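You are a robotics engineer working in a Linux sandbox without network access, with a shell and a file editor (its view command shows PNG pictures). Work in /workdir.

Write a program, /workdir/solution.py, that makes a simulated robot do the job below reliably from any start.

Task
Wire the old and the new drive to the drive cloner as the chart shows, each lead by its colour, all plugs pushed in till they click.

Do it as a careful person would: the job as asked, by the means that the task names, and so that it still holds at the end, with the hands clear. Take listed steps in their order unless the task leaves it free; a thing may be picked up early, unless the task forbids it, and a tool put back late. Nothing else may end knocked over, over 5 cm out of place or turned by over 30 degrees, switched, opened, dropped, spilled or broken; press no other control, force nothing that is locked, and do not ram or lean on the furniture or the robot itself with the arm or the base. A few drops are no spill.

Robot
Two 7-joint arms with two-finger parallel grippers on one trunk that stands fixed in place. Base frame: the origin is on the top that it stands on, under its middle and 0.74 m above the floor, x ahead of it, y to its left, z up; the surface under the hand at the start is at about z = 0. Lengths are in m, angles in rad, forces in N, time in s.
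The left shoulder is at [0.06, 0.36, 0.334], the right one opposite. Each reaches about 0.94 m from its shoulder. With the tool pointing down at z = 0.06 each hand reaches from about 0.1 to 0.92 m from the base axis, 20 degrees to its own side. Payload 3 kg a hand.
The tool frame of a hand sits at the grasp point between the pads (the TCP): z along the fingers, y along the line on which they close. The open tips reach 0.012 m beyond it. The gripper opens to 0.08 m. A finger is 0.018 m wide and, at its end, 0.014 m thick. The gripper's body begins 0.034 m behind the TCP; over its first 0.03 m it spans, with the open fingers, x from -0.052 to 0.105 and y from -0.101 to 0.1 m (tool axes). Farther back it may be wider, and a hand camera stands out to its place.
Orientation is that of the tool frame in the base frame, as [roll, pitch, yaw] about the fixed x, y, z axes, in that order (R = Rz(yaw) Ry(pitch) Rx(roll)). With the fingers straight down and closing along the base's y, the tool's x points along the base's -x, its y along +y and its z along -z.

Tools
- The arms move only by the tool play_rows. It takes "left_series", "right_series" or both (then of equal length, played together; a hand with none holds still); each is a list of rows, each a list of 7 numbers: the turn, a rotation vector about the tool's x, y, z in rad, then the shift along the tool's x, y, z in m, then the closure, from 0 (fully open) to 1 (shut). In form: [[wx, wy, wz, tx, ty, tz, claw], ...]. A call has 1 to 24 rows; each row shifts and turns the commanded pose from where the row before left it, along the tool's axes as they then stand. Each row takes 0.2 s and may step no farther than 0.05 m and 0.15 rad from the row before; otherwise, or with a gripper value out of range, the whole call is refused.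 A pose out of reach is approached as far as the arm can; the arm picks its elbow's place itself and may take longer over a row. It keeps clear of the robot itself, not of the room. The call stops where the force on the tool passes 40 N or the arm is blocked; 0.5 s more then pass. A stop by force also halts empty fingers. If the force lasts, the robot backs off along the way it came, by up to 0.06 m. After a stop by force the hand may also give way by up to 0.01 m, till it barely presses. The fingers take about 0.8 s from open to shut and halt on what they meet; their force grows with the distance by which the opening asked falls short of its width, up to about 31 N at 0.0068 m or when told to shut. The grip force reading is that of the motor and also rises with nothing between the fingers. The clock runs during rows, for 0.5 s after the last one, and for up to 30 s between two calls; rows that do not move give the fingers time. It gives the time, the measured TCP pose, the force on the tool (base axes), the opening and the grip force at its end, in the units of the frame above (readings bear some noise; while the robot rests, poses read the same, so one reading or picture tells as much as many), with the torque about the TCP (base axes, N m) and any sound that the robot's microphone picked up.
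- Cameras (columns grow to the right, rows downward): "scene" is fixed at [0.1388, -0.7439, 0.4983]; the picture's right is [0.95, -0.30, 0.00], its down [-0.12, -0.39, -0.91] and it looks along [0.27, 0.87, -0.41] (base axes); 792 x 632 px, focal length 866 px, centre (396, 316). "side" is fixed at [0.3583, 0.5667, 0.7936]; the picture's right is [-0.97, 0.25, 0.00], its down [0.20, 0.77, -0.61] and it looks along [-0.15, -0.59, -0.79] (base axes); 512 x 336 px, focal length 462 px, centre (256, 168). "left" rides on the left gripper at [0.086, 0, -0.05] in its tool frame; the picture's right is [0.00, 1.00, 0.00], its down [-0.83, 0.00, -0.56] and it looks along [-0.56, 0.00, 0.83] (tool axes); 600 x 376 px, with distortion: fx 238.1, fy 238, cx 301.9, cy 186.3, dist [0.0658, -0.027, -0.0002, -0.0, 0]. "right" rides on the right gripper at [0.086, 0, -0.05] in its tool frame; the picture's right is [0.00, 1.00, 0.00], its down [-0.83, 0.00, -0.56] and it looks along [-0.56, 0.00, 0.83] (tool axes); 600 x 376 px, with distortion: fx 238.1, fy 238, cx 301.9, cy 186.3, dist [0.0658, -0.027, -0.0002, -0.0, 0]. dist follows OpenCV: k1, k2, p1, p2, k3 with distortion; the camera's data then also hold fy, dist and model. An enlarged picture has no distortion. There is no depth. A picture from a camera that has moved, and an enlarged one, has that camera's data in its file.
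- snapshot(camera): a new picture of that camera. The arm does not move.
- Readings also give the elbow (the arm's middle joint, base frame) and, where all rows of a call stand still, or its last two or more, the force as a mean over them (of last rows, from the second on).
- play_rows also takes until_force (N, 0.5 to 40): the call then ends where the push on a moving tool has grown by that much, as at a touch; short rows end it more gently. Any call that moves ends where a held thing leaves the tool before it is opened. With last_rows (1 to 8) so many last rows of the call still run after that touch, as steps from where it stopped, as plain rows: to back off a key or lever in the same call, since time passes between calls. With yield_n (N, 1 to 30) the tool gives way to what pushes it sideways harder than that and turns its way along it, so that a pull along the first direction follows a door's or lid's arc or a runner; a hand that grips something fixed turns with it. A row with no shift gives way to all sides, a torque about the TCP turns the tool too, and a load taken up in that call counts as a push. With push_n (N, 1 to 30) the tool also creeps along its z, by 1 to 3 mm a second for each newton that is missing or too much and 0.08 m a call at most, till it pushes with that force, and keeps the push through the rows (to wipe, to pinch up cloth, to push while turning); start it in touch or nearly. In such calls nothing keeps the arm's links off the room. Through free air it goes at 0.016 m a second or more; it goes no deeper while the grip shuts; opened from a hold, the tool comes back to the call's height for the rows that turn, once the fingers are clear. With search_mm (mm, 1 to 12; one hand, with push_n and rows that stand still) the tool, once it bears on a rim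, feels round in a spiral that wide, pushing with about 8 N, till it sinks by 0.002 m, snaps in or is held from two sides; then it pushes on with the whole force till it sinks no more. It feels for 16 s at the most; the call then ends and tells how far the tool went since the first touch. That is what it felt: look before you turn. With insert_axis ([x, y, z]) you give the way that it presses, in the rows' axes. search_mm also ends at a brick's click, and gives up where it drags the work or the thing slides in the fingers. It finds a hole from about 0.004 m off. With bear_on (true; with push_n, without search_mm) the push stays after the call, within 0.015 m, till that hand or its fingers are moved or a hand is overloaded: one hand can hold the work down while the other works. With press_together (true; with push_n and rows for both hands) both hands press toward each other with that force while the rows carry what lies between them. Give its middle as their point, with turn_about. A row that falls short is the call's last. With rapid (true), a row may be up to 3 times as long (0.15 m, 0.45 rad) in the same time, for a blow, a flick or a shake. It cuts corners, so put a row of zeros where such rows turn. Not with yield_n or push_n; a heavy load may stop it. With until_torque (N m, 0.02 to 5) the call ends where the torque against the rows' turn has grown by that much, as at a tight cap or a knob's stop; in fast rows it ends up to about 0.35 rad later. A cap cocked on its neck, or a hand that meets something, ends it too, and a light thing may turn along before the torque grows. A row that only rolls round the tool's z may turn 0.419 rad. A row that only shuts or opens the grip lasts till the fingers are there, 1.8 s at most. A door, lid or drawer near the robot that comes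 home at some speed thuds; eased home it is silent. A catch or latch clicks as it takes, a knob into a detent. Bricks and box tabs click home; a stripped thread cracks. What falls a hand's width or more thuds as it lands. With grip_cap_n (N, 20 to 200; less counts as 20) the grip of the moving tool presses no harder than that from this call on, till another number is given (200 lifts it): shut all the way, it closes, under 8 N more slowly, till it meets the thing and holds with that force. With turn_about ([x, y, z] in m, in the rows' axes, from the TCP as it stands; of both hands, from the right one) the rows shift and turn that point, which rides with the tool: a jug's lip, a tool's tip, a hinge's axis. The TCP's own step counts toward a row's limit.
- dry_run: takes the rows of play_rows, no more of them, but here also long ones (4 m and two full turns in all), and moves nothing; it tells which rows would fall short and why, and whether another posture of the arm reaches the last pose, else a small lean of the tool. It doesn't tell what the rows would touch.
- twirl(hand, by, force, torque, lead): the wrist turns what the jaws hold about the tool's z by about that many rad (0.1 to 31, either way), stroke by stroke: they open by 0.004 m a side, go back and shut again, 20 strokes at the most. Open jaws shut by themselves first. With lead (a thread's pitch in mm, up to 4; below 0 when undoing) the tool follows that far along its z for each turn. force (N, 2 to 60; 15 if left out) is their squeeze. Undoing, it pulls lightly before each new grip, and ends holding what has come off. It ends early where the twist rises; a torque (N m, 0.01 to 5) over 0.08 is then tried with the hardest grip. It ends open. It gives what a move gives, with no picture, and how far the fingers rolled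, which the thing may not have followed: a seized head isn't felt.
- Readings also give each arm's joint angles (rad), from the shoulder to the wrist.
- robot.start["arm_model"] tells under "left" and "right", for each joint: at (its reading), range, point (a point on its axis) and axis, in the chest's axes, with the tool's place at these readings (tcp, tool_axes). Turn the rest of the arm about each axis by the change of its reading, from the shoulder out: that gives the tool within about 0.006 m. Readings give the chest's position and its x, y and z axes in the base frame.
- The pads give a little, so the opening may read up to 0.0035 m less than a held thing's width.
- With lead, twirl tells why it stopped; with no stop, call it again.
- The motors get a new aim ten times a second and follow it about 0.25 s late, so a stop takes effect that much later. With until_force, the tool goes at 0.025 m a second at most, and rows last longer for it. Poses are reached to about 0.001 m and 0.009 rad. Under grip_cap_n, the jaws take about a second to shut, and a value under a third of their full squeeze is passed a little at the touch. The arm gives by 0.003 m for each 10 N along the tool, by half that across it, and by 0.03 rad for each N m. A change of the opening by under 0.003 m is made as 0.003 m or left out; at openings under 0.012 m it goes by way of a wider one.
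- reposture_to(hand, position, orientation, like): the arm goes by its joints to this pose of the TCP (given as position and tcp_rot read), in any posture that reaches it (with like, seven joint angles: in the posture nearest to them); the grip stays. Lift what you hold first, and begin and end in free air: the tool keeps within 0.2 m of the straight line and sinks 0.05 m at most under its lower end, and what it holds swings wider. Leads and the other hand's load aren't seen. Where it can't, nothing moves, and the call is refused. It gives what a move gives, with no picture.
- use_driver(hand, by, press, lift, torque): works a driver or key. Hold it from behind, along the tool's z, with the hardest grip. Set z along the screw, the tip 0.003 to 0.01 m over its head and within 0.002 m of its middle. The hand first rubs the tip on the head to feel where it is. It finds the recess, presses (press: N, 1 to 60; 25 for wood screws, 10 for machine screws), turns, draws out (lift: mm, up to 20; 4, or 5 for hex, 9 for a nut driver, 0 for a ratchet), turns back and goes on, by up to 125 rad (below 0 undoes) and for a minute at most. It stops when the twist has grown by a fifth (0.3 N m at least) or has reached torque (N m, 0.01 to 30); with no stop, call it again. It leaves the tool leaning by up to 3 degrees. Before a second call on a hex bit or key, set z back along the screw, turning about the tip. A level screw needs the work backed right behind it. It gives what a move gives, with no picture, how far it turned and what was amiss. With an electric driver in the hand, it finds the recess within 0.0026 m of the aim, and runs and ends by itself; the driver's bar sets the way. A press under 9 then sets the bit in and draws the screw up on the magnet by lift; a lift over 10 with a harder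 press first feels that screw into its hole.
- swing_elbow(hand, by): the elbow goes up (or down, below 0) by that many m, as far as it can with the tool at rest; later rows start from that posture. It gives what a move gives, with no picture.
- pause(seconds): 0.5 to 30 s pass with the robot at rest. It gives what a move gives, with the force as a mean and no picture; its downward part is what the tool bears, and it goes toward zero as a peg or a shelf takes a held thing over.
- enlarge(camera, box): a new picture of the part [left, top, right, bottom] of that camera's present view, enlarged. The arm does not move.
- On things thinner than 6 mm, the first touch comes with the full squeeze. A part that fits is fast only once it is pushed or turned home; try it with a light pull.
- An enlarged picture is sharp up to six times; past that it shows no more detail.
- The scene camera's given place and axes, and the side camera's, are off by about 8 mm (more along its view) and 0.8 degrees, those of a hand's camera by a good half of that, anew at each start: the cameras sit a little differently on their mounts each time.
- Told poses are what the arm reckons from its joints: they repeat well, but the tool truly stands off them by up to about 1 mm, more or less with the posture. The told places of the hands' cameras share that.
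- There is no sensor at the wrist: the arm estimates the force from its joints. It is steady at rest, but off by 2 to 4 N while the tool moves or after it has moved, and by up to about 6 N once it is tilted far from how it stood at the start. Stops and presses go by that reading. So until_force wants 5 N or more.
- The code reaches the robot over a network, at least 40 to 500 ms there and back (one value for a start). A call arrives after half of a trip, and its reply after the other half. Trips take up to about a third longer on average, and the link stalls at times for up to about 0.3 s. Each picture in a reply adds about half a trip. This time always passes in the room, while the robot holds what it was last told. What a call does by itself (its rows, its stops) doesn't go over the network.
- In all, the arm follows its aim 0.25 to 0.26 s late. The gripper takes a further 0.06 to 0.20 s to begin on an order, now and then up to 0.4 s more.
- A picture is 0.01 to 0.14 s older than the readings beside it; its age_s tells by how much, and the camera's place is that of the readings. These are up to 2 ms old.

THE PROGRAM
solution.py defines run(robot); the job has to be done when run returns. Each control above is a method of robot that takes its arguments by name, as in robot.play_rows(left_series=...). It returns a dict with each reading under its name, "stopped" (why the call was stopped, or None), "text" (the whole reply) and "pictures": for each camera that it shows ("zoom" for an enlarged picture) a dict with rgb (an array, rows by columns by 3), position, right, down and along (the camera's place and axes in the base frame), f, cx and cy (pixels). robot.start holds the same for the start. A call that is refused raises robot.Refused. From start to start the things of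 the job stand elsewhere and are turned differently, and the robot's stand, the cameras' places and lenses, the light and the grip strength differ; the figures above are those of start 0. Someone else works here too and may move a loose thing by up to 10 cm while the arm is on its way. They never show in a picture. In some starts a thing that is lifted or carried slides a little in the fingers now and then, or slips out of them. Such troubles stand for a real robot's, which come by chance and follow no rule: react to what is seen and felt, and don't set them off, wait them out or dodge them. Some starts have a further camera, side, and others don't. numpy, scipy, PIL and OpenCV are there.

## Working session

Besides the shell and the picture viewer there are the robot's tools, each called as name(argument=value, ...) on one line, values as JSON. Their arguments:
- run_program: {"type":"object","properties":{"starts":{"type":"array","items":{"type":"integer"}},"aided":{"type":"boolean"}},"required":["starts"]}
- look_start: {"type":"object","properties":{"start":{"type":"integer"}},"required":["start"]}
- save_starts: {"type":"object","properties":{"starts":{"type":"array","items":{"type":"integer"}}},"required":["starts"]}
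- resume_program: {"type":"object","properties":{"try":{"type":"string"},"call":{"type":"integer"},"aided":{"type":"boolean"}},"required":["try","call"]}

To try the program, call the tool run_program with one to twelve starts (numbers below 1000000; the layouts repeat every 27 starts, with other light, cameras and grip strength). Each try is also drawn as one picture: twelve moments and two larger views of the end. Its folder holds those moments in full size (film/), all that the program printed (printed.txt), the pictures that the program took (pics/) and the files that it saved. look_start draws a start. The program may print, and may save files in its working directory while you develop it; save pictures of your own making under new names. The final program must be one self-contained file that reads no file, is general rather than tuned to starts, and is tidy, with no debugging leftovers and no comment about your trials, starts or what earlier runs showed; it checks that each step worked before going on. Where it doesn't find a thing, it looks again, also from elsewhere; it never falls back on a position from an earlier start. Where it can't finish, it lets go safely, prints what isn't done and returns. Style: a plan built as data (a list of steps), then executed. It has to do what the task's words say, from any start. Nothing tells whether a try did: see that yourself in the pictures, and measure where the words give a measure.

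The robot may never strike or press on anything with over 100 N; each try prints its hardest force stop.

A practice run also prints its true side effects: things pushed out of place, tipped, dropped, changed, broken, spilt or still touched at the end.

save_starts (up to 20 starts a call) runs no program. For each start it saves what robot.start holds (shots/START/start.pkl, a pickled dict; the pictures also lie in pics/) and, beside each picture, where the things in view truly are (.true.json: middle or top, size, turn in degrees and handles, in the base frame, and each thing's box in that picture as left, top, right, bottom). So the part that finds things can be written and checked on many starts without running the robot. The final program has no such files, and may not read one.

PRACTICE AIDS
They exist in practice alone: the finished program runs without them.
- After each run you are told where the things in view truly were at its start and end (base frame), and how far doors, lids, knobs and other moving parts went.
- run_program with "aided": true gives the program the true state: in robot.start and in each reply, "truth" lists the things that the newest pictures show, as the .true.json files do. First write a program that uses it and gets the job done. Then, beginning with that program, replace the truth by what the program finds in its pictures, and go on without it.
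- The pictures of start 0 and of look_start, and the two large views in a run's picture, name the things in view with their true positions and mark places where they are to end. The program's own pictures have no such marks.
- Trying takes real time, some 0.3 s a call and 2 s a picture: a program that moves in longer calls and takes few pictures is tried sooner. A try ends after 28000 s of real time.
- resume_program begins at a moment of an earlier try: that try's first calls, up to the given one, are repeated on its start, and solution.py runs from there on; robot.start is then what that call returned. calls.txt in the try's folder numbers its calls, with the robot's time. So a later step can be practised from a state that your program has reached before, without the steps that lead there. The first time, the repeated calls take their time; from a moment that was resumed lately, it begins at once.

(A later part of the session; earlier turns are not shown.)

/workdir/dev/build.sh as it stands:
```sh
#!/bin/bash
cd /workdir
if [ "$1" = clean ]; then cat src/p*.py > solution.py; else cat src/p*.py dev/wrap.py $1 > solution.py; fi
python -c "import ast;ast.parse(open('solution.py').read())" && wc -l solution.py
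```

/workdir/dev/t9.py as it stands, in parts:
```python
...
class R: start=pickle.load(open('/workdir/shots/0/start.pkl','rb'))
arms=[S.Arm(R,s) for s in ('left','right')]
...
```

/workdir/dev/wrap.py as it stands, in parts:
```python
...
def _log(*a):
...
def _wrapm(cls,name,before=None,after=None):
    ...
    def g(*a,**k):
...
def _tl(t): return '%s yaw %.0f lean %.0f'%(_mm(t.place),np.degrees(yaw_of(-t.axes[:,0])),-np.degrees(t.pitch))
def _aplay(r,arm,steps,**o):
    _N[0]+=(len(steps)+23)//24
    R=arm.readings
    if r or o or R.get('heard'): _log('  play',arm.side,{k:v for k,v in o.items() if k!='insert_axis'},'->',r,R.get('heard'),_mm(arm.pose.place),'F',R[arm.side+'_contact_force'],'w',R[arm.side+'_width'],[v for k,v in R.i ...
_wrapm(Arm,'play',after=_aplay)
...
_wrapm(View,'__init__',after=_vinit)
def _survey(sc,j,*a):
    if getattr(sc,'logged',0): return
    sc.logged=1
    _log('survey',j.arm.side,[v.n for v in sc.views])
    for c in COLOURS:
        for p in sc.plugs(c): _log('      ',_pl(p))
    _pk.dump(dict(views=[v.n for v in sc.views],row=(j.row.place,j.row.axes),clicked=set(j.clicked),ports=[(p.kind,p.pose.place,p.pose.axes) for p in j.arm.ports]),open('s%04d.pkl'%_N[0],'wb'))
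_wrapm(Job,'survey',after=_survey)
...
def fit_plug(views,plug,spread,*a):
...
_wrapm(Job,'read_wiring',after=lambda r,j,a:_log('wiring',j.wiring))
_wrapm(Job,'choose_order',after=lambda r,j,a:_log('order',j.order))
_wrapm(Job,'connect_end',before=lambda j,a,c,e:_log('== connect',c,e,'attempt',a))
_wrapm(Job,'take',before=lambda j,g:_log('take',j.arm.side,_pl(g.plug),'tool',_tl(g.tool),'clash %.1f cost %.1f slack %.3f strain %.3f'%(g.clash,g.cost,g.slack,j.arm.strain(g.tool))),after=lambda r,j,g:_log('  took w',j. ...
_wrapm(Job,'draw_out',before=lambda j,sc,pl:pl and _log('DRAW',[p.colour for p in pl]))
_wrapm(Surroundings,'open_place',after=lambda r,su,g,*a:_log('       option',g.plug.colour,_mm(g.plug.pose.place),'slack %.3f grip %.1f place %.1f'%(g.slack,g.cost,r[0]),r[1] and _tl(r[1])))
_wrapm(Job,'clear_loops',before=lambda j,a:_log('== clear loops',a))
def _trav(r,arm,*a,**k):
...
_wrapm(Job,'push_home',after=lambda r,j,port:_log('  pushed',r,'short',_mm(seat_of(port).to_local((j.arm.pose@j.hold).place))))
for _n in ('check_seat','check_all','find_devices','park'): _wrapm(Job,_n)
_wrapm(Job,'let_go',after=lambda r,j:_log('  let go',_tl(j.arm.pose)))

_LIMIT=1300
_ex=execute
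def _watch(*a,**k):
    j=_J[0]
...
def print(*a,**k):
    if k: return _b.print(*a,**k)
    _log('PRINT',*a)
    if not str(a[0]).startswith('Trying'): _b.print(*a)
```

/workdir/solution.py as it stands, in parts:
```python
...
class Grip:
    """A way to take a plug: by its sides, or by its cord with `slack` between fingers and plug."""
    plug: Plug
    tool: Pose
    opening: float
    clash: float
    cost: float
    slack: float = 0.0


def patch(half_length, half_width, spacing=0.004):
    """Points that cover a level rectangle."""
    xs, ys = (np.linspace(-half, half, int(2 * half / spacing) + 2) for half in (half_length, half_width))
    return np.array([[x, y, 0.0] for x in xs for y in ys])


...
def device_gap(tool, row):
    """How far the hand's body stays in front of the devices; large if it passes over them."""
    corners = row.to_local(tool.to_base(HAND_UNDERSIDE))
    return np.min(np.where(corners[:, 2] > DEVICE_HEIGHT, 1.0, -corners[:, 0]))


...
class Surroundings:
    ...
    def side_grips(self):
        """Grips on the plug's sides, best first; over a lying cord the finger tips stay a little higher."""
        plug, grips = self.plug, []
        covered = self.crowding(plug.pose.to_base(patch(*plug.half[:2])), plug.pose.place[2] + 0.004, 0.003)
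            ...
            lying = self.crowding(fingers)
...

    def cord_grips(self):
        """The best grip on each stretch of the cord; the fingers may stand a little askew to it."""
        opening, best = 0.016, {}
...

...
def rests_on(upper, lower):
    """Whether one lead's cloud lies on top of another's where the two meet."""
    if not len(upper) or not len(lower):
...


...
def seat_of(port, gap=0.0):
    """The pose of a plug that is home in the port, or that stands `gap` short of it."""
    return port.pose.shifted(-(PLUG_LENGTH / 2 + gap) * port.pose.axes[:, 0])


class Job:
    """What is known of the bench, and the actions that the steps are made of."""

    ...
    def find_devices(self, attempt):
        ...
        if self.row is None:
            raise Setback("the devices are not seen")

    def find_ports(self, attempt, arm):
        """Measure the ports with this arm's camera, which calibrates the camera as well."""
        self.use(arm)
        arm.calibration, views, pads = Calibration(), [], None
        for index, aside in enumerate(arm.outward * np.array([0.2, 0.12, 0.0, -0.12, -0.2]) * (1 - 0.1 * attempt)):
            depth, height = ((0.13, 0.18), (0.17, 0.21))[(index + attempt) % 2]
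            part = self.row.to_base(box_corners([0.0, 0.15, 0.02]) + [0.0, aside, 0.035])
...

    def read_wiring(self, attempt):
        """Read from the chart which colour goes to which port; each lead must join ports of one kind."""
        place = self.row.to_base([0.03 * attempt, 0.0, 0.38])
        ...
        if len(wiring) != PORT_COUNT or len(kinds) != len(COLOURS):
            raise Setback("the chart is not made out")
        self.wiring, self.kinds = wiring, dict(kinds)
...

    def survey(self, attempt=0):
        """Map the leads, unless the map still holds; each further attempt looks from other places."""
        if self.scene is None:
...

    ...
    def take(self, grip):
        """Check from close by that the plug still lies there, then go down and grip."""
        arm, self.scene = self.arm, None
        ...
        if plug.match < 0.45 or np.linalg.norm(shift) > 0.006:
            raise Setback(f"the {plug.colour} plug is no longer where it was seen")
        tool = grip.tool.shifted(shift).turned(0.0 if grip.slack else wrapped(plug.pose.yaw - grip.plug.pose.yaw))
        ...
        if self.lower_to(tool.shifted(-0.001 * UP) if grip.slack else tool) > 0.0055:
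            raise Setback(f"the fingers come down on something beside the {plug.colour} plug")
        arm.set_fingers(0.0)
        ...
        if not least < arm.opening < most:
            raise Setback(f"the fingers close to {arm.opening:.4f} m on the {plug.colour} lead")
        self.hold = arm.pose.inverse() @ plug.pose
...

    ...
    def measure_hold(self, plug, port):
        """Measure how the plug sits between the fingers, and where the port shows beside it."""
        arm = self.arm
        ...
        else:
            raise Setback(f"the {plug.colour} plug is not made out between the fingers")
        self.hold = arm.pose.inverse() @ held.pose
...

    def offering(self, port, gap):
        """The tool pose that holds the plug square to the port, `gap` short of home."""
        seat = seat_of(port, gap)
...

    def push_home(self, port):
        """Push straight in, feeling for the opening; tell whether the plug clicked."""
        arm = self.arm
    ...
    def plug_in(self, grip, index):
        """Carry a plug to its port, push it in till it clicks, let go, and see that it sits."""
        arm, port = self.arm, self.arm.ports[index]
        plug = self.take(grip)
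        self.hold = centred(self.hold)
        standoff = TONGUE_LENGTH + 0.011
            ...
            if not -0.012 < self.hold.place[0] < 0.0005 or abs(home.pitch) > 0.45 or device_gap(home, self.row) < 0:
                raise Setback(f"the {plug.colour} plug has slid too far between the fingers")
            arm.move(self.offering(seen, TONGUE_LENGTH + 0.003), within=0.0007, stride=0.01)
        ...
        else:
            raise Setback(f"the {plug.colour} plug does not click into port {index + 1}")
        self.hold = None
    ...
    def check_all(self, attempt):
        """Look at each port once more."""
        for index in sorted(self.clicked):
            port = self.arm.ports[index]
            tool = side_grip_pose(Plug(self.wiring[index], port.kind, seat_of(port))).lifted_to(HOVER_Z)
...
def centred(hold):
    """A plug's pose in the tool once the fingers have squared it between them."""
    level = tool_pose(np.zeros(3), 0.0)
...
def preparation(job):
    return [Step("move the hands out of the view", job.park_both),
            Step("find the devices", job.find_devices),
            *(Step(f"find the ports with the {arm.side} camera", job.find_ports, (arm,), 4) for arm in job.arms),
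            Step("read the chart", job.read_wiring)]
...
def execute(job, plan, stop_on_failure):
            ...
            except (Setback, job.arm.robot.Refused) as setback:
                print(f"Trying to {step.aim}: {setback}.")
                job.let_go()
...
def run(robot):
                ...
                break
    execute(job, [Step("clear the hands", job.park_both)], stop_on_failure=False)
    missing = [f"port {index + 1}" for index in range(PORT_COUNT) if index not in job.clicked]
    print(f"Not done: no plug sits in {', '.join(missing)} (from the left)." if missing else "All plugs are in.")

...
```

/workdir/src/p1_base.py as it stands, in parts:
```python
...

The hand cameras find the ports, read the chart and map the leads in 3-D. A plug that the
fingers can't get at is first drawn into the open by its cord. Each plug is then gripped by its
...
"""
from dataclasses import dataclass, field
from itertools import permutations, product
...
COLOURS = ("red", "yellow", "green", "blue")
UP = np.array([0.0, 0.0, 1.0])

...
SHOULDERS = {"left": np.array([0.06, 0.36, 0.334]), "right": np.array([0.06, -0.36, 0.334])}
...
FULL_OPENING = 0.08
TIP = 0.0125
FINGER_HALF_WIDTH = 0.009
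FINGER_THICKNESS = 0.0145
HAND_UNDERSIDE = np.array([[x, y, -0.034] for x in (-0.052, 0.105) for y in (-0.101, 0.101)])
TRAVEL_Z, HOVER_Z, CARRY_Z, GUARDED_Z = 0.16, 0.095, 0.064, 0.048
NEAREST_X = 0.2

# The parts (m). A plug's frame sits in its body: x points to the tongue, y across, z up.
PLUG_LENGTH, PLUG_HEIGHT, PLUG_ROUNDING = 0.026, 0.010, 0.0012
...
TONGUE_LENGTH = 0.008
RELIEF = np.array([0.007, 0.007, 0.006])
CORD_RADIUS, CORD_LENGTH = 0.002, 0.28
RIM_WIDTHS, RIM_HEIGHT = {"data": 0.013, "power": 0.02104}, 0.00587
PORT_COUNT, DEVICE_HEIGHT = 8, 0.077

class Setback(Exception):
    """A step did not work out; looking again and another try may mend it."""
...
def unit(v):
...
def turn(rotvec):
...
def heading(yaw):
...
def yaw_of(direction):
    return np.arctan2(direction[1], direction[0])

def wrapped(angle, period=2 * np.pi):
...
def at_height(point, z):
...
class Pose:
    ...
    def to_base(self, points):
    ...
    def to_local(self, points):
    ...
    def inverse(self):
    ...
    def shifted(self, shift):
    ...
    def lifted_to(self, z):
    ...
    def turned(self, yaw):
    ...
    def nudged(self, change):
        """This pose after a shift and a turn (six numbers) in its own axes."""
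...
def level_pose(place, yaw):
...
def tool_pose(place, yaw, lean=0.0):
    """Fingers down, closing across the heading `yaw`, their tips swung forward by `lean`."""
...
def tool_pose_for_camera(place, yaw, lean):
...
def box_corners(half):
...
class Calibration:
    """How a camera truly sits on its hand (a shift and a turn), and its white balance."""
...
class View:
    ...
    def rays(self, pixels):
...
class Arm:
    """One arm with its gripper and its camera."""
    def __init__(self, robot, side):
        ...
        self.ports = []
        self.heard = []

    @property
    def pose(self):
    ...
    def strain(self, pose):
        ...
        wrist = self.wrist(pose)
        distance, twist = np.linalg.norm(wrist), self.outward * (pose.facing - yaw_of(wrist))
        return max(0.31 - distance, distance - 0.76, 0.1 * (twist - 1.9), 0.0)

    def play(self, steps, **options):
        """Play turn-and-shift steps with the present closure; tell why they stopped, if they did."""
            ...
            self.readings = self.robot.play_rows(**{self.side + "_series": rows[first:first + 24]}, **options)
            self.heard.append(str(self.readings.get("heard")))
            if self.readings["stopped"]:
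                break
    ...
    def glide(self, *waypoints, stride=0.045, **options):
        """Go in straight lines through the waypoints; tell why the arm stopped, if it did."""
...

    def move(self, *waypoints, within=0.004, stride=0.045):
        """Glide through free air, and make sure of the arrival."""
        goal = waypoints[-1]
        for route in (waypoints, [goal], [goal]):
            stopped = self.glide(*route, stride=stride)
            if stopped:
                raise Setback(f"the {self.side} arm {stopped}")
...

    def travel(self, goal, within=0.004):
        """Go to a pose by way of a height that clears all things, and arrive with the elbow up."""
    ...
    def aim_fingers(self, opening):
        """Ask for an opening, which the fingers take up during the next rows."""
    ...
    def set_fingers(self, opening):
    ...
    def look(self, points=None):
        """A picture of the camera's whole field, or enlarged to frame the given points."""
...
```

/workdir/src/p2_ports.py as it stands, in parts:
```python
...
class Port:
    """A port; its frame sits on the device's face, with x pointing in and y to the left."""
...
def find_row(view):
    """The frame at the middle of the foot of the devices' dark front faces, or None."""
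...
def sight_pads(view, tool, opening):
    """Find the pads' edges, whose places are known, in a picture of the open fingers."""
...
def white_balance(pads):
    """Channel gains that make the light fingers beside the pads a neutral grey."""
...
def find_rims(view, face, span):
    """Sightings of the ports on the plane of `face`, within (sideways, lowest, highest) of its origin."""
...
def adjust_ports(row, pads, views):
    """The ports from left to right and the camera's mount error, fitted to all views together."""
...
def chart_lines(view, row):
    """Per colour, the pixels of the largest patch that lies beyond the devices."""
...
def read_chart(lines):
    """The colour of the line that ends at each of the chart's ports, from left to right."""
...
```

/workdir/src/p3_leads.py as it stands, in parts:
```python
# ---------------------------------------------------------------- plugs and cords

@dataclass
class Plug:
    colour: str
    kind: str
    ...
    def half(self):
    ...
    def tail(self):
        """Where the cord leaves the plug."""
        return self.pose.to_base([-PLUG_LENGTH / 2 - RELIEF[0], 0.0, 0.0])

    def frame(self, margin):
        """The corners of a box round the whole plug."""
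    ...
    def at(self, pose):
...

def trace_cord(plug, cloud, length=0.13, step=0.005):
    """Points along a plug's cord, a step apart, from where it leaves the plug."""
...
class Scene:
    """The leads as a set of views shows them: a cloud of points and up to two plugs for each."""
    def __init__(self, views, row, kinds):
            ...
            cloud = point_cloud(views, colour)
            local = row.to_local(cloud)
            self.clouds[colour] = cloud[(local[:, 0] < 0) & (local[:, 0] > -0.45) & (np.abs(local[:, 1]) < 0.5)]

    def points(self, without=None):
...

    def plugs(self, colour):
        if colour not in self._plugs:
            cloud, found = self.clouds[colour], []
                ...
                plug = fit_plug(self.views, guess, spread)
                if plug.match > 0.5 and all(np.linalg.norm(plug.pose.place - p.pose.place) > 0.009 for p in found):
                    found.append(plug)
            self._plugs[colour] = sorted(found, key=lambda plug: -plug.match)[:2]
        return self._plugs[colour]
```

View /workdir/dev/m1.png

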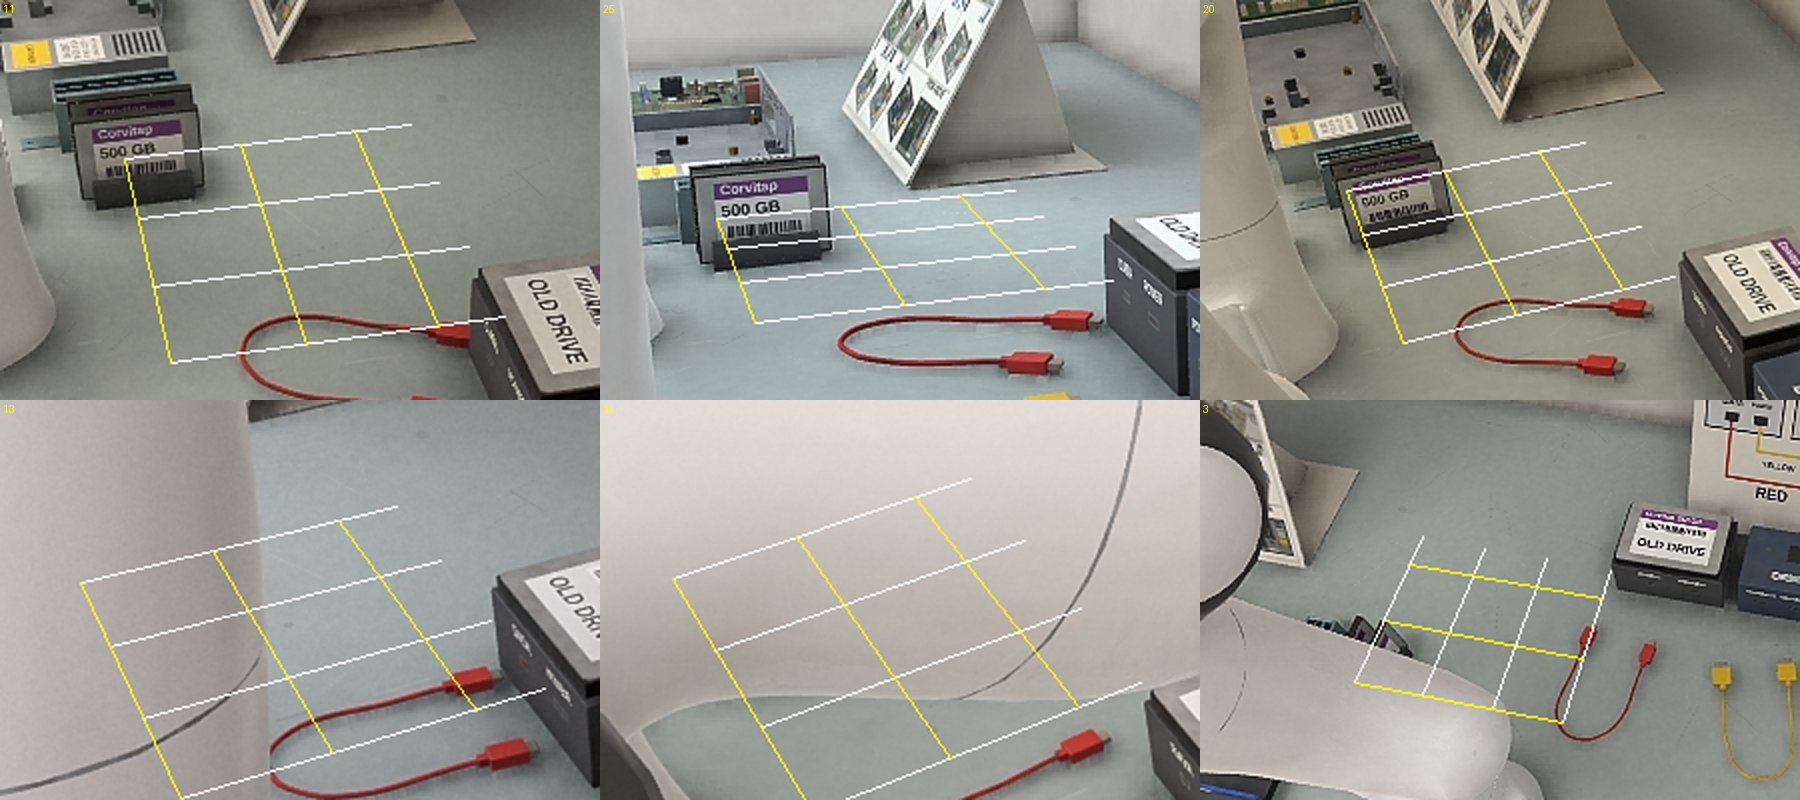

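```bash
cd /workdir && mkdir -p old && cp -r src old/src_v2 && python - <<'EOF'
import re
p=open('src/p1_base.py').read()
p=p.replace('''HAND_UNDERSIDE = np.array([[x, y, -0.034] for x in (-0.052, 0.105) for y in (-0.101, 0.101)])
TRAVEL_Z, HOVER_Z, CARRY_Z, GUARDED_Z = 0.16, 0.095, 0.064, 0.048
NEAREST_X = 0.2
''','''HAND_UNDERSIDE = np.array([[x, side * y, -0.034] for side in (-1, 1)
                           for x, y in ((-0.052, 0.03), (-0.021, 0.101), (0.03, 0.101), (0.105, 0.03))])
TRAVEL_Z, HOVER_Z, CARRY_Z, GUARDED_Z = 0.16, 0.095, 0.064, 0.048
CLEAR_OF_SHOULDERS, CLEAR_OF_TRUNK = 0.225, 0.175
''')
p=p.replace("PORT_COUNT, DEVICE_HEIGHT = 8, 0.077","PORT_COUNT, DEVICE_HEIGHT, ROW_HALF_LENGTH = 8, 0.077, 0.285")
p=p.replace("return np.arctan2(direction[1], direction[0])","return np.arctan2(direction[..., 1], direction[..., 0])")
p=p.replace('''        distance, twist = np.linalg.norm(wrist), self.outward * (pose.facing - yaw_of(wrist))
        return max(0.31 - distance, distance - 0.76, 0.1 * (twist - 1.9), 0.0)
''','''        distance, twist = np.linalg.norm(wrist, axis=-1), self.outward * (pose.facing - yaw_of(wrist))
        to_trunk, *to_shoulders = (np.linalg.norm((pose.place - axis)[..., :2], axis=-1)
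                                   for axis in (UP, *SHOULDERS.values()))
        return np.max([0.31 - distance, distance - 0.76, 0.1 * (np.abs(twist) - 1.9), CLEAR_OF_TRUNK - to_trunk,
                       CLEAR_OF_SHOULDERS - np.minimum(*to_shoulders)], axis=0).clip(min=0.0)
''')
p=p.replace('''            self.heard.append(str(self.readings.get("heard")))
''','''            self.heard += str(self.readings.get("heard") or "")
''')
p=p.replace("        self.heard = []\n","        self.heard = \"\"\n")
p=p.replace('''    def move(self, *waypoints, within=0.004, stride=0.045):
        """Glide through free air, and make sure of the arrival."""
        goal = waypoints[-1]
        for route in (waypoints, [goal], [goal]):
            stopped = self.glide(*route, stride=stride)
''','''    def move(self, *waypoints, within=0.004, **options):
        """Glide through free air, and make sure of the arrival."""
        goal = waypoints[-1]
        for route in (waypoints, [goal], [goal]):
            stopped = self.glide(*route, **options)
''')
p=p.replace('''    def travel(self, goal, within=0.004):''','''    def carry(self, *waypoints, within=0.004):
        """Move with a lead in the hand: slowly, and no farther than till it tugs."""
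        self.move(*waypoints, within=within, stride=0.015, until_force=12)

    def lower_to(self, goal):
        """Go down gently, no farther than to a touch; tell by how much the hand stays above the goal."""
        self.glide(goal, stride=0.005, until_force=7)
        return self.pose.place[2] - goal.place[2]

    def travel(self, goal, within=0.004):''')
open('src/p1_base.py','w').write(p)

p=open('src/p3_leads.py').read()
p=p.replace("def trace_cord(plug, cloud, length=0.13, step=0.005):","def trace_cord(plug, cloud, length=0.16, step=0.005):")
p=p.replace('''            local = row.to_local(cloud)
            self.clouds[colour] = cloud[(local[:, 0] < 0) & (local[:, 0] > -0.45) & (np.abs(local[:, 1]) < 0.5)]
''','''            ahead, aside = row.to_local(cloud)[:, 0], np.abs(row.to_local(cloud)[:, 1])
            farthest = np.where(aside > ROW_HALF_LENGTH, 0.12, 0.0)
            self.clouds[colour] = cloud[(ahead < farthest) & (ahead > -0.45) & (aside < 0.5)]
''')
p=p.replace('''    def plugs(self, colour):
        if colour not in self._plugs:''','''    def plugs(self, colour, least_match=0.5):
        """The lead's plugs, the best fitting one first."""
        if colour not in self._plugs:''')
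p=p.replace('''                if plug.match > 0.5 and all(np.linalg.norm(plug.pose.place - p.pose.place) > 0.009 for p in found):
                    found.append(plug)
            self._plugs[colour] = sorted(found, key=lambda plug: -plug.match)[:2]
        return self._plugs[colour]
''','''                if all(np.linalg.norm(plug.pose.place - p.pose.place) > 0.009 or plug.match > p.match for p in found):
                    found = [plug, *(p for p in found if np.linalg.norm(plug.pose.place - p.pose.place) > 0.009)]
            self._plugs[colour] = sorted(found, key=lambda plug: -plug.match)[:2]
        return [plug for plug in self._plugs[colour] if plug.match > least_match]
''')
open('src/p3_leads.py','w').write(p)
EOF
cat > src/p4_plan.py <<'EOF'
# ---------------------------------------------------------------- which lead first, which end first

@dataclass(eq=False)
class Lead:
    """A lead. Its ends are numbered from the left: each has a seat, and is either home or loose."""
    colour: str
    row: Pose
    seats: list
    home: set
    loose: dict

    def overhang(self, places, ahead=0.0):
        """How deep (m) places lie under the loop in which this lead hangs once it is plugged in."""
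        first, second = self.row.to_local([seat.place for seat in self.seats])
        half_span = (first - second)[1] / 2
        depth = np.sqrt(max(2 * (CORD_LENGTH / np.pi) ** 2 - half_span ** 2, 0.0))
        local = self.row.to_local(places) - (first + second) / 2
        out = np.maximum(-local[..., 0] - ahead - TAIL_OFFSET, 0.0) / (depth + 0.025)
        aside = np.abs(local[..., 1]) / (half_span + 0.033)
        return 0.1 * np.maximum(1 - (out ** 2.3 + aside ** 2.3) ** (1 / 2.3), 0.0)

    def encloses(self, place):
        left, aside, right = self.row.to_local([self.seats[0].place, place, self.seats[1].place])[:, 1]
        return left > aside > right

    def bother(self, end, places, other):
        """How ill (m) a plug fares at these places while the other end is at `other`.

        It must not be crossed, nor swung round to lie along the devices' faces, nor dragged.
        """
        places, other = self.row.to_local(places), self.row.to_local(other)
        apart = (places - other)[..., 1] * (1 - 2 * end)
        swung = np.minimum(apart - 0.13, places[..., 0] + 0.115)
        dragged = np.linalg.norm(places - other, axis=-1) - 0.24
        return sum(np.maximum(excess, 0.0) for excess in (0.045 - apart, swung, dragged))

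    def unease(self, end, places, earlier):
        """How ill (m) a plug would wait at these places while the other end is being plugged in."""
        return self.bother(end, places, self.seats[1 - end].place) + sum(
            lead.overhang(places, ahead=0.02) for lead in earlier)

    def trouble(self, end, places, earlier):
        """The cost of leaving a plug at these places till its turn, which comes after the earlier leads."""
        cost = 400 * sum(lead.overhang(places, ahead=0.008) for lead in earlier)
        unease = self.unease(end, places, earlier)
        if 1 - end not in self.loose:
            return cost + 400 * unease
        partner = self.loose[1 - end].pose.place
        instead = min(1 + 400 * self.unease(1 - end, partner, earlier), 4)
        return cost + np.minimum(400 * unease, instead + 60 * unease) + 400 * self.bother(1 - end, partner, places)


def rests_on(upper, lower):
    """Whether one lead's cloud lies on top of another's where the two meet."""
    if not len(upper) or not len(lower):
        return False
    meeting = [cloud[cKDTree(other[:, :2]).query(cloud[:, :2])[0] < 0.005, 2]
               for cloud, other in ((upper, lower), (lower, upper))]
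    return min(map(len, meeting)) > 10 and np.median(meeting[0]) - np.median(meeting[1]) > 0.0015


def lead_order(scene, leads, turns):
    """The order of the leads in which the fewest plugs have to be moved out of the way first."""
    hanging = [lead for lead in leads if len(lead.home) == 2]
    coming = [lead for lead in leads if len(lead.home) < 2]
    piled = [(a, b) for a, b in permutations(coming, 2) if rests_on(scene.clouds[a.colour], scene.clouds[b.colour])]

    def effort(order):
        total = 0.1 * sum(order.index(upper) > order.index(lower) for upper, lower in piled)
        for rank, lead in enumerate(order):
            earlier = [*hanging, *order[:rank]]
            total += rank * (0.3 * len(lead.home) - 0.5 * turns[lead.colour])
            for plug in lead.loose.values():
                depth = sum(other.overhang(plug.pose.place) for other in earlier)
                total += depth + 0.05 * (depth > 0.003 or device_gap(side_grip_pose(plug), lead.row) < 0)
            unease = min((lead.unease(end, plug.pose.place, earlier) for end, plug in lead.loose.items()), default=0)
            total += unease + 0.03 * (unease > 0.01)
        return total

    return [lead.colour for lead in (*hanging, *min(permutations(coming), key=effort))]


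# ---------------------------------------------------------------- where to grip, where to put

@dataclass
class Grip:
    """A way to take a plug: by its sides, or by its cord with `slack` between fingers and plug."""
    plug: Plug
    tool: Pose
    opening: float
    clash: float
    cost: float
    slack: float = 0.0


def patch(half_length, half_width, spacing=0.004):
    """Points that cover a level rectangle."""
    xs, ys = (np.linspace(-half, half, int(2 * half / spacing) + 2) for half in (half_length, half_width))
    return np.array([[x, y, 0.0] for x in xs for y in ys])


def finger_patch(opening):
    return patch(FINGER_HALF_WIDTH, opening / 2 + FINGER_THICKNESS)


def device_gap(tool, row):
    """How far the hand's body stays in front of the devices; large if it passes over them."""
    corners = row.to_local(tool.to_base(HAND_UNDERSIDE))
    return np.min(np.where(corners[:, 2] > DEVICE_HEIGHT, 1.0, -corners[:, 0]))


def side_grip_pose(plug, back=0.003, lowest_tips=0.0018):
    lean = np.clip(plug.pose.pitch, -0.2, 0.1) + 0.07
    tool = tool_pose(plug.pose.to_base([-back, 0.0, 0.0]), plug.pose.yaw, lean)
    return tool.lifted_to(max(tool.place[2] - 0.004, lowest_tips) + TIP)


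def nearness(tree, places, margin):
    """For each row of places: how many of them have a tree's points near, counted from 0 to 1 each."""
    distance = tree.query(places[..., :2], k=[6], distance_upper_bound=margin)[0][..., 0]
    return np.maximum(1 - distance / margin, 0).sum(axis=-1)


class Surroundings:
    """All that lies round one loose plug, for judging where there is room for the fingers."""

    def __init__(self, scene, lead, end, earlier, tried):
        self.lead, self.end, self.earlier, self.tried = lead, end, earlier, tried
        self.plug, self.row = plug, _ = lead.loose[end], lead.row
        own = scene.clouds[plug.colour]
        self.cord = trace_cord(plug, own)
        on_plug = np.all(np.abs(plug.pose.to_local(own)[:, :2]) < plug.half[:2] + [RELIEF[0], 0.005], axis=1)
        on_cord = cKDTree(self.cord[:, :2]).query(own[:, :2])[0] < 0.007
        tops = [other.pose.to_base(patch(other.half[0] + 0.004, other.half[1], 0.002) + [0.004, 0, other.half[2]])
                for colour in COLOURS for other in scene.plugs(colour) if other is not plug]
        self.points = np.concatenate([own[~on_plug & ~on_cord], scene.points(plug.colour), *tops])
        self.others = cKDTree(scene.points(plug.colour)[:, :2])
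        fixed = [scene.clouds[other.colour] for other in earlier if other.home]
        self.fixed = cKDTree(np.concatenate([own[:0], *fixed])[:, :2])
        self._trees = {}

    def crowding(self, places, above=-0.02, margin=0.004):
        """How many of the places have something near that is higher than `above`."""
        level = round(above / 0.002)
        if level not in self._trees:
            self._trees[level] = cKDTree(self.points[self.points[:, 2] > level * 0.002, :2])
        return nearness(self._trees[level], places, margin)

    def failures_at(self, tool):
        return sum(np.linalg.norm(tool.place - place) < 0.008 for place in self.tried)

    def caught(self):
        """Whether the plug lies inside a hanging loop while its port lies outside it."""
        return any(len(other.home) == 2 and other.overhang(self.plug.pose.place) > 0.025
                   and not other.encloses(self.lead.seats[self.end].place) for other in self.earlier)

    def side_grips(self):
        """Grips on the plug's sides, best first; over a lying cord the finger tips stay a little higher."""
        plug, grips = self.plug, []
        covered = self.crowding(plug.pose.to_base(patch(*plug.half[:2])), plug.pose.place[2] + 0.004, 0.003)
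        for back, skew in product((0.003, 0.001, 0.005, 0.007), (0.0, -0.12, 0.12, -0.25, 0.25)):
            opening = 2 * plug.half[1] + 0.011 + 0.02 * abs(skew)
            fingers = side_grip_pose(plug, back).turned(skew).to_base(finger_patch(opening))
            lying = self.crowding(fingers)
            tool = side_grip_pose(plug, back, 2 * CORD_RADIUS + 0.0005) if lying > 0.3 else side_grip_pose(plug, back)
            if device_gap(tool.turned(skew), self.row) > 0.004:
                clash = covered + self.crowding(fingers, max(tool.place[2] - TIP - 0.003, 0.008))
                clash += 3 * self.failures_at(tool) + 5 * (plug.match < 0.5)
                cost = clash + 0.03 * lying + 50 * abs(back - 0.003) + 2 * abs(skew)
                grips.append(Grip(plug, tool.turned(skew), opening, clash, cost))
        return sorted(grips, key=lambda grip: grip.cost)

    def cord_grips(self):
        """The best grip on each stretch of the cord; the fingers may stand a little askew to it."""
        best = {}
        for index, skew in product(range(1, len(self.cord) - 1), (0.0, -0.25, 0.25, -0.5, 0.5)):
            place, slack, opening = self.cord[index], 0.005 * index, 0.016 + 0.014 * abs(skew)
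            yaw = wrapped(yaw_of(self.cord[index - 1] - self.cord[index + 1]) - self.row.yaw, np.pi) + self.row.yaw
            tool = tool_pose(at_height(place, max(place[2] - 0.008, 0.0) + TIP), yaw + skew)
            fingers = tool.to_base(finger_patch(opening))
            on_plug = np.all(np.abs(self.plug.pose.to_local(fingers)[:, :2]) < self.plug.half[:2] + 0.003, axis=1)
            if device_gap(tool, self.row) > 0.005 and not on_plug.any():
                clash = self.crowding(fingers, place[2] - 0.012) + 3 * self.failures_at(tool)
                grip = Grip(self.plug, tool, opening, clash, clash + 0.3 + 25 * slack + 4 * skew ** 2, slack)
                best[index // 4] = min(grip, best.get(index // 4, grip), key=lambda grip: grip.cost)
        return list(best.values())

    def open_place(self, grip, arm, must_gain):
        """The cost of the best draw with this grip, and the tool pose at which it ends (or None)."""
        lead, row = self.lead, self.row
        steps = np.array(list(product(np.arange(-0.18, 0.061, 0.01), np.arange(-0.15, 0.151, 0.01), [0.0])))
        paths = grip.tool.place + (steps @ row.axes.T)[:, None] * np.linspace(0, 1, 24)[:, None]
        free = nearness(self.fixed, paths, 0.008) == 0
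        if 1 - self.end in lead.home:
            tether = np.linalg.norm(paths - lead.seats[1 - self.end].to_base([-TAIL_OFFSET, 0, 0]), axis=-1)
            free &= tether[:, -1] < np.maximum(CORD_LENGTH - grip.slack - 0.05, tether[:, 0] - 0.005)
        steps, shifts = steps[free], steps[free] @ row.axes.T
        pull = -heading(self.plug.pose.yaw) if grip.slack < 0.02 else unit((grip.tool.place - self.plug.tail) * LEVEL)
        unruly = np.linalg.norm(np.cross(shifts, pull), axis=1) + 4 * np.maximum(-shifts @ pull, 0)
        askew = wrapped(self.plug.pose.yaw - row.yaw)
        straighten = -askew if grip.slack < 0.04 else wrapped(row.yaw - grip.tool.facing) / 2
        ceiling = lead.trouble(self.end, self.plug.pose.place, self.earlier) - 1 if must_gain else np.inf
        choices = [(np.inf, None)]
        for rotation in np.clip([straighten, straighten / 2], -1.4, 1.4):
            tool = grip.tool.turned(rotation).lifted_to(TIP + 0.001)
            plug = self.plug.pose if grip.slack > 0.04 else tool @ grip.tool.inverse() @ self.plug.pose
            plug = level_pose(at_height(plug.place, PLUG_HEIGHT / 2), plug.yaw)
            places, strain = row.to_local(plug.place + shifts), arm.strain(tool.shifted(shifts))
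            fingers = tool.to_base(finger_patch(grip.opening)[::2]) + shifts[:, None]
            body = plug.to_base(patch(0.02, self.plug.half[1], 0.006)) + shifts[:, None]
            room = plug.to_base(patch(0.016, self.plug.half[1] + 0.022, 0.008)) + shifts[:, None]
            trail = plug.to_base(np.linspace([-0.02, 0, 0], [-0.1, 0, 0], 16)) + shifts[:, None]
            sweep = sum(self.crowding(fingers - share * shifts[:, None], 0.014, 0.012) for share in (0.25, 0.5, 0.75))
            trouble = lead.trouble(self.end, plug.place + shifts, self.earlier)
            cost = (trouble + 10 * np.linalg.norm(shifts, axis=1) + 150 * grip.slack * unruly + 200 * strain
                    + 150 * np.maximum(places[:, 0] + 0.09 + 0.05 * abs(np.sin(askew + rotation)), 0)
                    + 2 * abs(askew + rotation) + nearness(self.others, body, 0.007)
                    + self.crowding(room, 0.008, 0.01) + 0.1 * self.crowding(room, margin=0.01)
                    + 1.5 * nearness(self.others, trail, 0.01) + self.crowding(trail, 0.008, 0.016)
                    + 0.6 * self.crowding(fingers) + 0.6 * sweep)
            allowed = (device_gap(tool, row) - steps[:, 0] > 0.005) & (np.abs(places[:, 1]) < 0.36) & (strain < 0.012)
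            allowed &= (np.linalg.norm(shifts, axis=1) + 0.03 * abs(rotation) > 0.019) & (trouble < ceiling)
            if allowed.any():
                best = np.where(allowed, cost, np.inf).argmin()
                choices.append((cost[best], tool.shifted(shifts[best])))
        return min(choices, key=lambda choice: choice[0])


EOF
python - <<'EOF'
p=open('/workdir/src/p1_base.py').read()
p=p.replace("UP = np.array([0.0, 0.0, 1.0])","UP, LEVEL = np.array([0.0, 0.0, 1.0]), np.array([1.0, 1.0, 0.0])")
p=p.replace("RELIEF = np.array([0.007, 0.007, 0.006])\n","RELIEF = np.array([0.007, 0.007, 0.006])\nTAIL_OFFSET = PLUG_LENGTH / 2 + RELIEF[0]\n")
open('/workdir/src/p1_base.py','w').write(p)
p=open('/workdir/src/p3_leads.py').read()
p=p.replace("self.pose.to_base([-PLUG_LENGTH / 2 - RELIEF[0], 0.0, 0.0])","self.pose.to_base([-TAIL_OFFSET, 0.0, 0.0])")
open('/workdir/src/p3_leads.py','w').write(p)
p=open('/workdir/src/p4_plan.py').read()
p=p.replace("        self.plug, self.row = plug, _ = lead.loose[end], lead.row\n","        self.plug, self.row = lead.loose[end], lead.row\n        plug = self.plug\n")
open('/workdir/src/p4_plan.py','w').write(p)
EOF
cat > src/p5_job.py <<'EOF'
# ---------------------------------------------------------------- the job

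# Camera places for mapping the leads: toward the arm's own side, out from the devices, and the lean.
SURVEY_STATIONS = ((0.22, 0.0, -0.75), (0.08, 0.16, -0.32), (-0.06, 0.0, -0.75), (-0.2, 0.16, -0.32))
STANDOFF = TONGUE_LENGTH + 0.011


def seat_of(port, gap=0.0):
    """The pose of a plug that is home in the port, or that stands `gap` short of it."""
    return port.pose.shifted(-(PLUG_LENGTH / 2 + gap) * port.pose.axes[:, 0])


def centred(hold):
    """A plug's pose in the tool once the fingers have squared it between them."""
    level = tool_pose(np.zeros(3), 0.0)
    plug = level @ hold
    return level.inverse() @ Pose(plug.place * [1, 0, 1], turn([0.0, -plug.pitch, 0.0]))


class Job:
    """What is known of the bench, and the actions that the steps are made of."""

    def __init__(self, robot):
        self.arms = [Arm(robot, side) for side in SHOULDERS]
        self.arm = self.arms[0]
        self.row = self.scene = self.colour = None
        self.wiring, self.kinds, self.order = [], {}, []
        self.turns = dict.fromkeys(COLOURS, 0)
        self.clicked, self.doubtful = set(), set()
        self.tried = []
        self.hold = self.origin = None

    # ---- hands

    def park(self, arm):
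        arm.aim_fingers(FULL_OPENING)
        arm.glide(arm.pose.lifted_to(max(arm.pose.place[2], 0.36)))
        arm.travel(tool_pose([0.3, 0.66 * arm.outward, 0.42], 0.6 * arm.outward), within=0.02)

    def park_both(self, attempt):
        for arm in sorted(self.arms, key=lambda arm: arm is not self.arm):
            self.park(arm)

    def use(self, arm):
        if arm is not self.arm:
            self.park(self.arm)
            self.arm = arm

    def easiest_arm(self, *poses):
        return min(self.arms, key=lambda arm: max(map(arm.strain, poses)) + 0.001 * (arm is not self.arm))

    def let_go(self):
        """Open the fingers a little and raise the hand."""
        arm = self.arm
        self.origin = self.scene = None
        if arm.pose.place[2] < HOVER_Z - 0.01:
            if arm.claw > 0.99:
                arm.set_fingers(max(arm.opening + 0.008, 0.016))
            arm.glide(arm.pose.lifted_to(HOVER_Z), stride=0.02)

    def recover(self):
        """After a setback: put back what the hand still holds, and let go."""
        arm = self.arm
        if self.origin is not None and arm.opening > 0.001:
            here = arm.pose
            if here.place[2] > 0.035:
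                here = here.shifted(-0.012 * self.row.axes[:, 0]).lifted_to(CARRY_Z)
            arm.glide(here, self.origin.lifted_to(here.place[2]), stride=0.015, until_force=12)
            arm.lower_to(arm.pose.lifted_to(self.origin.place[2]))
        self.let_go()

    # ---- looking

    def look_from(self, place, yaw, lean, points=None):
        self.arm.aim_fingers(FULL_OPENING)
        self.arm.travel(tool_pose_for_camera(place, yaw, lean), within=0.03)
        self.arm.set_fingers(FULL_OPENING)
        return self.arm.look(points)

    def find_devices(self, attempt):
        place = np.array([[0.24, 0.0, 0.38], [0.3, 0.1, 0.4], [0.3, -0.1, 0.4]])[attempt % 3]
        self.row = find_row(self.look_from(place, 0.0, -0.26))
        if self.row is None:
            raise Setback("the devices are not seen")

    def find_ports(self, attempt, arm):
        """Measure the ports with this arm's camera, which calibrates the camera as well."""
        self.use(arm)
        arm.calibration, views, pads = Calibration(), [], None
        for index, aside in enumerate(arm.outward * np.array([0.2, 0.12, 0.0, -0.12, -0.2]) * (1 - 0.1 * attempt)):
            depth, height = ((0.13, 0.18), (0.17, 0.21))[(index + attempt) % 2]
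            part = self.row.to_base(box_corners([0.0, 0.15, 0.02]) + [0.0, aside, 0.035])
            views.append(self.look_from(self.row.to_base([-depth, aside, height]), self.row.yaw, 0.0, part))
            if index == attempt:
                fingers = arm.look(arm.pose.to_base(box_corners([0.02, 0.058, 0.012])))
                pads = sight_pads(fingers, arm.pose, arm.opening)
        arm.ports, mount = adjust_ports(self.row, pads, views)
        arm.calibration = Calibration(mount, white_balance(pads))
        middle = np.mean([port.pose.place for port in arm.ports], axis=0)
        self.row = level_pose(at_height(middle, 0.0), arm.ports[0].pose.yaw)

    def read_wiring(self, attempt):
        """Read from the chart which colour goes to which port; each lead must join ports of one kind."""
        place = self.row.to_base([0.03 * attempt, 0.0, 0.38])
        whole = self.look_from(place, self.row.yaw, 0.0)
        pixels = np.concatenate(list(chart_lines(whole, self.row).values()))
        box = box_corners([45.0, 20.0, 0.0])[:, :2]
        close = self.arm.look(whole.camera.place + whole.rays((pixels[::5, None] + box).reshape(-1, 2)))
        wiring = read_chart(chart_lines(close, self.row))
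        kinds = {(colour, port.kind) for colour, port in zip(wiring, self.arm.ports)}
        if len(wiring) != PORT_COUNT or len(kinds) != len(COLOURS):
            raise Setback("the chart is not made out")
        self.wiring, self.kinds, self.order = wiring, dict(kinds), list(COLOURS)

    def survey(self, attempt):
        """Map the leads, unless the map still holds; each further attempt looks from other places."""
        if any("pop" in arm.heard for arm in self.arms):
            self.check_ports(attempt)
        if self.scene is None:
            width, depth, height = ((1.0, 0.0, 0.32), (0.8, 0.04, 0.3), (0.6, 0.07, 0.33))[attempt % 3]
            stations = [(self.row.to_base([-out - depth, self.arm.outward * aside * width, height]), lean + 2 * depth)
                        for aside, out, lean in SURVEY_STATIONS]
            if self.arm.outward * self.row.to_local(self.arm.pose.place)[1] < 0:
                stations.reverse()
            views = [self.look_from(place, self.row.yaw, lean) for place, lean in stations]
            self.scene = Scene(views, self.row, self.kinds)
        return [self.lead(colour, 0.5 if attempt < 2 else 0.25) for colour in self.order]

    def ports_of(self, colour):
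        return [index for index, wanted in enumerate(self.wiring) if wanted == colour]

    def lead(self, colour, least_match):
        """A lead as the map shows it; a plug that is seen in its port without a click is in doubt."""
        indices, plugs = self.ports_of(colour), self.scene.plugs(colour, least_match)
        seats = [seat_of(self.arm.ports[index]) for index in indices]
        for index, seat in zip(indices, seats):
            elsewhere = [plug for plug in plugs if np.linalg.norm(plug.pose.place - seat.place) > 0.008]
            if len(elsewhere) < len(plugs) and index not in self.clicked:
                self.clicked.add(index)
                self.doubtful.add(index)
            plugs = elsewhere
        home = {end for end, index in enumerate(indices) if index in self.clicked}
        plugs = sorted(plugs[:2 - len(home)], key=lambda plug: -self.row.to_local(plug.pose.place)[1])
        return Lead(colour, self.row, seats, home, dict(zip(sorted({0, 1} - home), plugs)))

    def surroundings(self, leads, lead, end):
        earlier = [other for rank, other in enumerate(leads)
                   if other is not lead and (rank < leads.index(lead) or len(other.home) == 2)]
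        return Surroundings(self.scene, lead, end, earlier, self.tried)

    # ---- handling

    def take(self, grip):
        """Check from close by that the plug still lies there, then go down and grip."""
        arm, self.scene = self.arm, None
        self.tried.append(grip.tool.place)
        hover = grip.tool.lifted_to(HOVER_Z)
        nearer = hover.shifted((grip.plug.pose.place - hover.place) * LEVEL / 2)
        arm.aim_fingers(grip.opening)
        arm.travel(nearer if arm.strain(nearer) <= arm.strain(hover) + 0.005 else hover)
        spread = np.array([0.002, 0.002, 0.0005, 0.1, 0.1, 0.1])
        plug = fit_plug([arm.look(grip.plug.frame(0.01))], grip.plug, spread, CLOSE_REACHES)
        shift = (plug.pose.place - grip.plug.pose.place) * LEVEL
        if plug.match < 0.55 * grip.plug.match or np.linalg.norm(shift) > 0.006:
            raise Setback(f"the {plug.colour} plug is no longer where it was seen")
        tool = grip.tool.shifted(shift).turned(0.0 if grip.slack else wrapped(plug.pose.yaw - grip.plug.pose.yaw))
        if device_gap(tool, self.row) < 0.002:
            tool = grip.tool
        above = tool.lifted_to(max(GUARDED_Z, tool.place[2] + 0.015))
        arm.move(tool.lifted_to(HOVER_Z), above, within=0.001, stride=0.02)
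        if arm.lower_to(tool.shifted(-0.001 * UP) if grip.slack else tool) > 0.0055:
            raise Setback(f"the fingers come down on something beside the {plug.colour} plug")
        arm.set_fingers(0.0)
        least, most = (0.0008, 0.0085) if grip.slack else 2 * plug.half[1] + np.array([-0.003, 0.001])
        if not least < arm.opening < most:
            raise Setback(f"the fingers close to {arm.opening:.4f} m on the {plug.colour} lead")
        self.origin, self.hold = arm.pose, centred(arm.pose.inverse() @ plug.pose)
        return plug

    def draw_out(self, candidates, must_gain):
        """Bring that one of the plugs to a better place for which it is easiest; tell whether one was moved."""
        best = (np.inf, None, None, None)
        for around in candidates:
            for grip, arm in product(around.side_grips()[:1] + around.cord_grips(), self.arms):
                price = grip.cost + 100 * arm.strain(grip.tool) + 0.3 * (arm is not self.arm)
                if arm.strain(grip.tool) < 0.02 and price < best[0]:
                    cost, goal = around.open_place(grip, arm, must_gain)
                    best = min(best, (price + cost, grip, arm, goal), key=lambda choice: choice[0])
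        _, grip, arm, goal = best
        if goal is None:
            return False
        self.use(arm)
        self.take(grip)
        height = max(arm.pose.place[2], TIP + (0.012 if grip.slack else 0.014))
        arm.carry(arm.pose.lifted_to(height), goal.lifted_to(height))
        arm.lower_to(goal)
        self.tried.pop()
        self.let_go()
        return True

    def measure_hold(self, plug, port):
        """Measure how the plug sits between the fingers, and where the port shows beside it."""
        arm = self.arm
        expected = plug.at(arm.pose @ self.hold)
        view = arm.look(np.concatenate([expected.frame(0.003), port.pose.to_base(box_corners([0.0, 0.014, 0.007]))]))
        spread = np.array([0.004, 0.0007, 0.003, 0.02, 0.2, 0.02])
        for ahead, pitch in product((0.0, -0.005, 0.005), (0.0, -0.3, 0.3)):
            start = expected.at(expected.pose.nudged(np.array([ahead, 0, 0, 0, pitch, 0])))
            held = fit_plug([view], start, spread, (0.003, 0.002, 0.001, 0.0005))
            if held.match > 0.7:
                break
        else:
            raise Setback(f"the {plug.colour} plug is not made out between the fingers")
        self.hold = arm.pose.inverse() @ held.pose
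        for _, seen in find_rims(view, port.pose, (0.018, -0.01, 0.01)):
            eye, spot = port.pose.to_local([view.camera.place, seen.pose.place])
            on_face = spot - (spot - eye) * spot[0] / (spot[0] - eye[0])
            if seen.kind == port.kind and np.linalg.norm(on_face) < 0.003:
                return Port(port.kind, port.pose.shifted(port.pose.axes @ on_face))
        return port

    def offering(self, port, gap):
        """The tool pose that holds the plug square to the port, `gap` short of home."""
        seat = seat_of(port, gap)
        tool = tool_pose(np.zeros(3), port.pose.yaw, max(-(tool_pose(np.zeros(3), 0.0) @ self.hold).pitch, -0.03))
        return tool.shifted(seat.place - (tool @ self.hold).place)

    def push_home(self, port):
        """Push straight in, feeling for the opening; tell whether the plug clicked."""
        arm, inward = self.arm, port.pose.axes[:, 0]
        clicks = arm.heard.count("snap")
        arm.play([np.zeros(6)] * 5, push_n=28, search_mm=4, insert_axis=list(map(float, inward @ arm.pose.axes)))
        short = -seat_of(port).to_local((arm.pose @ self.hold).place)[0]
        if arm.heard.count("snap") == clicks and short < 0.005:
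            arm.glide(arm.pose.shifted(0.012 * inward), stride=0.002, until_force=12)
        return arm.heard.count("snap") > clicks

    def plug_in(self, grip, index):
        """Carry a plug to its port, push it in till it clicks, let go, and see that it sits."""
        arm, port = self.arm, self.arm.ports[index]
        plug = self.take(grip)
        arm.carry(arm.pose.lifted_to(CARRY_Z), self.offering(port, STANDOFF + 0.02).lifted_to(CARRY_Z))
        for _ in range(3):
            arm.carry(self.offering(port, STANDOFF), within=0.001)
            seen = self.measure_hold(plug, port)
            home = self.offering(seen, 0.0)
            if not -0.012 < self.hold.place[0] < 0.0005 or abs(home.pitch) > 0.45 or device_gap(home, self.row) < 0:
                raise Setback(f"the {plug.colour} plug has slid too far between the fingers")
            arm.carry(self.offering(seen, TONGUE_LENGTH + 0.003), within=0.0007)
            if self.push_home(seen):
                break
            arm.glide(arm.pose.shifted(-0.015 * port.pose.axes[:, 0]), stride=0.005)
        else:
            raise Setback(f"the {plug.colour} plug does not click into port {index + 1}")
        self.clicked.add(index)
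        self.tried.pop()
        self.let_go()
        self.check_port(index)
        if index not in self.clicked:
            raise Setback(f"the {plug.colour} plug has not stayed in port {index + 1}")

    def check_port(self, index):
        """From just above a port, see whether its plug is there; if it is in doubt, press it home again."""
        port = self.arm.ports[index]
        home = Plug(self.wiring[index], port.kind, seat_of(port))
        spread = np.array([0.004, 0.001, 0.0001, 0.03, 0.05, 0.05])
        plug = fit_plug([self.arm.look(home.frame(0.008))], home, spread, CLOSE_REACHES)
        offset = home.pose.to_local(plug.pose.place)
        if plug.match < 0.45 or np.any(np.abs(offset[1:]) > 0.004):
            self.clicked.discard(index)
        elif index in self.doubtful or offset[0] < -0.002:
            self.doubtful.add(index)
            self.take(Grip(plug, side_grip_pose(plug), 2 * plug.half[1] + 0.011, 0.0, 0.0))
            self.origin = None
            self.push_home(port)
            self.let_go()
        self.doubtful.discard(index)

    # ---- the steps of the wiring

    def check_ports(self, attempt):
        """Look at each plug that was put in; once one is heard to pop out, all are in doubt."""
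        for arm in self.arms:
            self.doubtful |= self.clicked if "pop" in arm.heard else set()
            arm.heard = ""
        for index in sorted(self.clicked):
            port = self.arm.ports[index]
            hover = side_grip_pose(Plug(self.wiring[index], port.kind, seat_of(port))).lifted_to(HOVER_Z)
            self.use(self.easiest_arm(hover))
            self.arm.aim_fingers(0.04)
            self.arm.travel(hover)
            self.check_port(index)

    def choose_lead(self, attempt):
        """Settle the order of the leads that are not in yet, and take up the first of them."""
        self.colour = None
        if len(self.clicked) < PORT_COUNT:
            leads = self.survey(attempt)
            self.order = lead_order(self.scene, leads, self.turns)
            self.colour = next((colour for colour in self.order if set(self.ports_of(colour)) - self.clicked), None)
        if self.colour:
            self.turns[self.colour] += 1

    def make_room(self, attempt):
        """Move the plugs of later leads away from where this lead is going to hang."""
        for _ in range(6 - 2 * attempt if self.colour else 0):
            leads = self.survey(attempt)
            current = leads[self.order.index(self.colour)]
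            in_the_way = [self.surroundings(leads, lead, end) for lead in leads for end, plug in lead.loose.items()
                          if lead is not current and current.overhang(plug.pose.place) > 0.003]
            if not self.draw_out(in_the_way, must_gain=True):
                return

    def connect_end(self, attempt, ends):
        """Plug in an end of the lead, so that `ends` of them are in; first bring its plugs to good places."""
        for draws in range(6):
            if not self.colour or len(self.clicked.intersection(self.ports_of(self.colour))) >= ends:
                return
            leads = self.survey(attempt)
            lead = leads[self.order.index(self.colour)]
            if len(lead.home) + len(lead.loose) < 2 and (attempt < 3 or not lead.loose):
                raise Setback(f"a {lead.colour} plug is not seen")
            plugs = [self.surroundings(leads, lead, end) for end in lead.loose]
            choices, awkward = self.ways_in(plugs, tolerance=1.0 + draws + attempt)
            unease = min((choice[0] for choice in choices), default=0.0)
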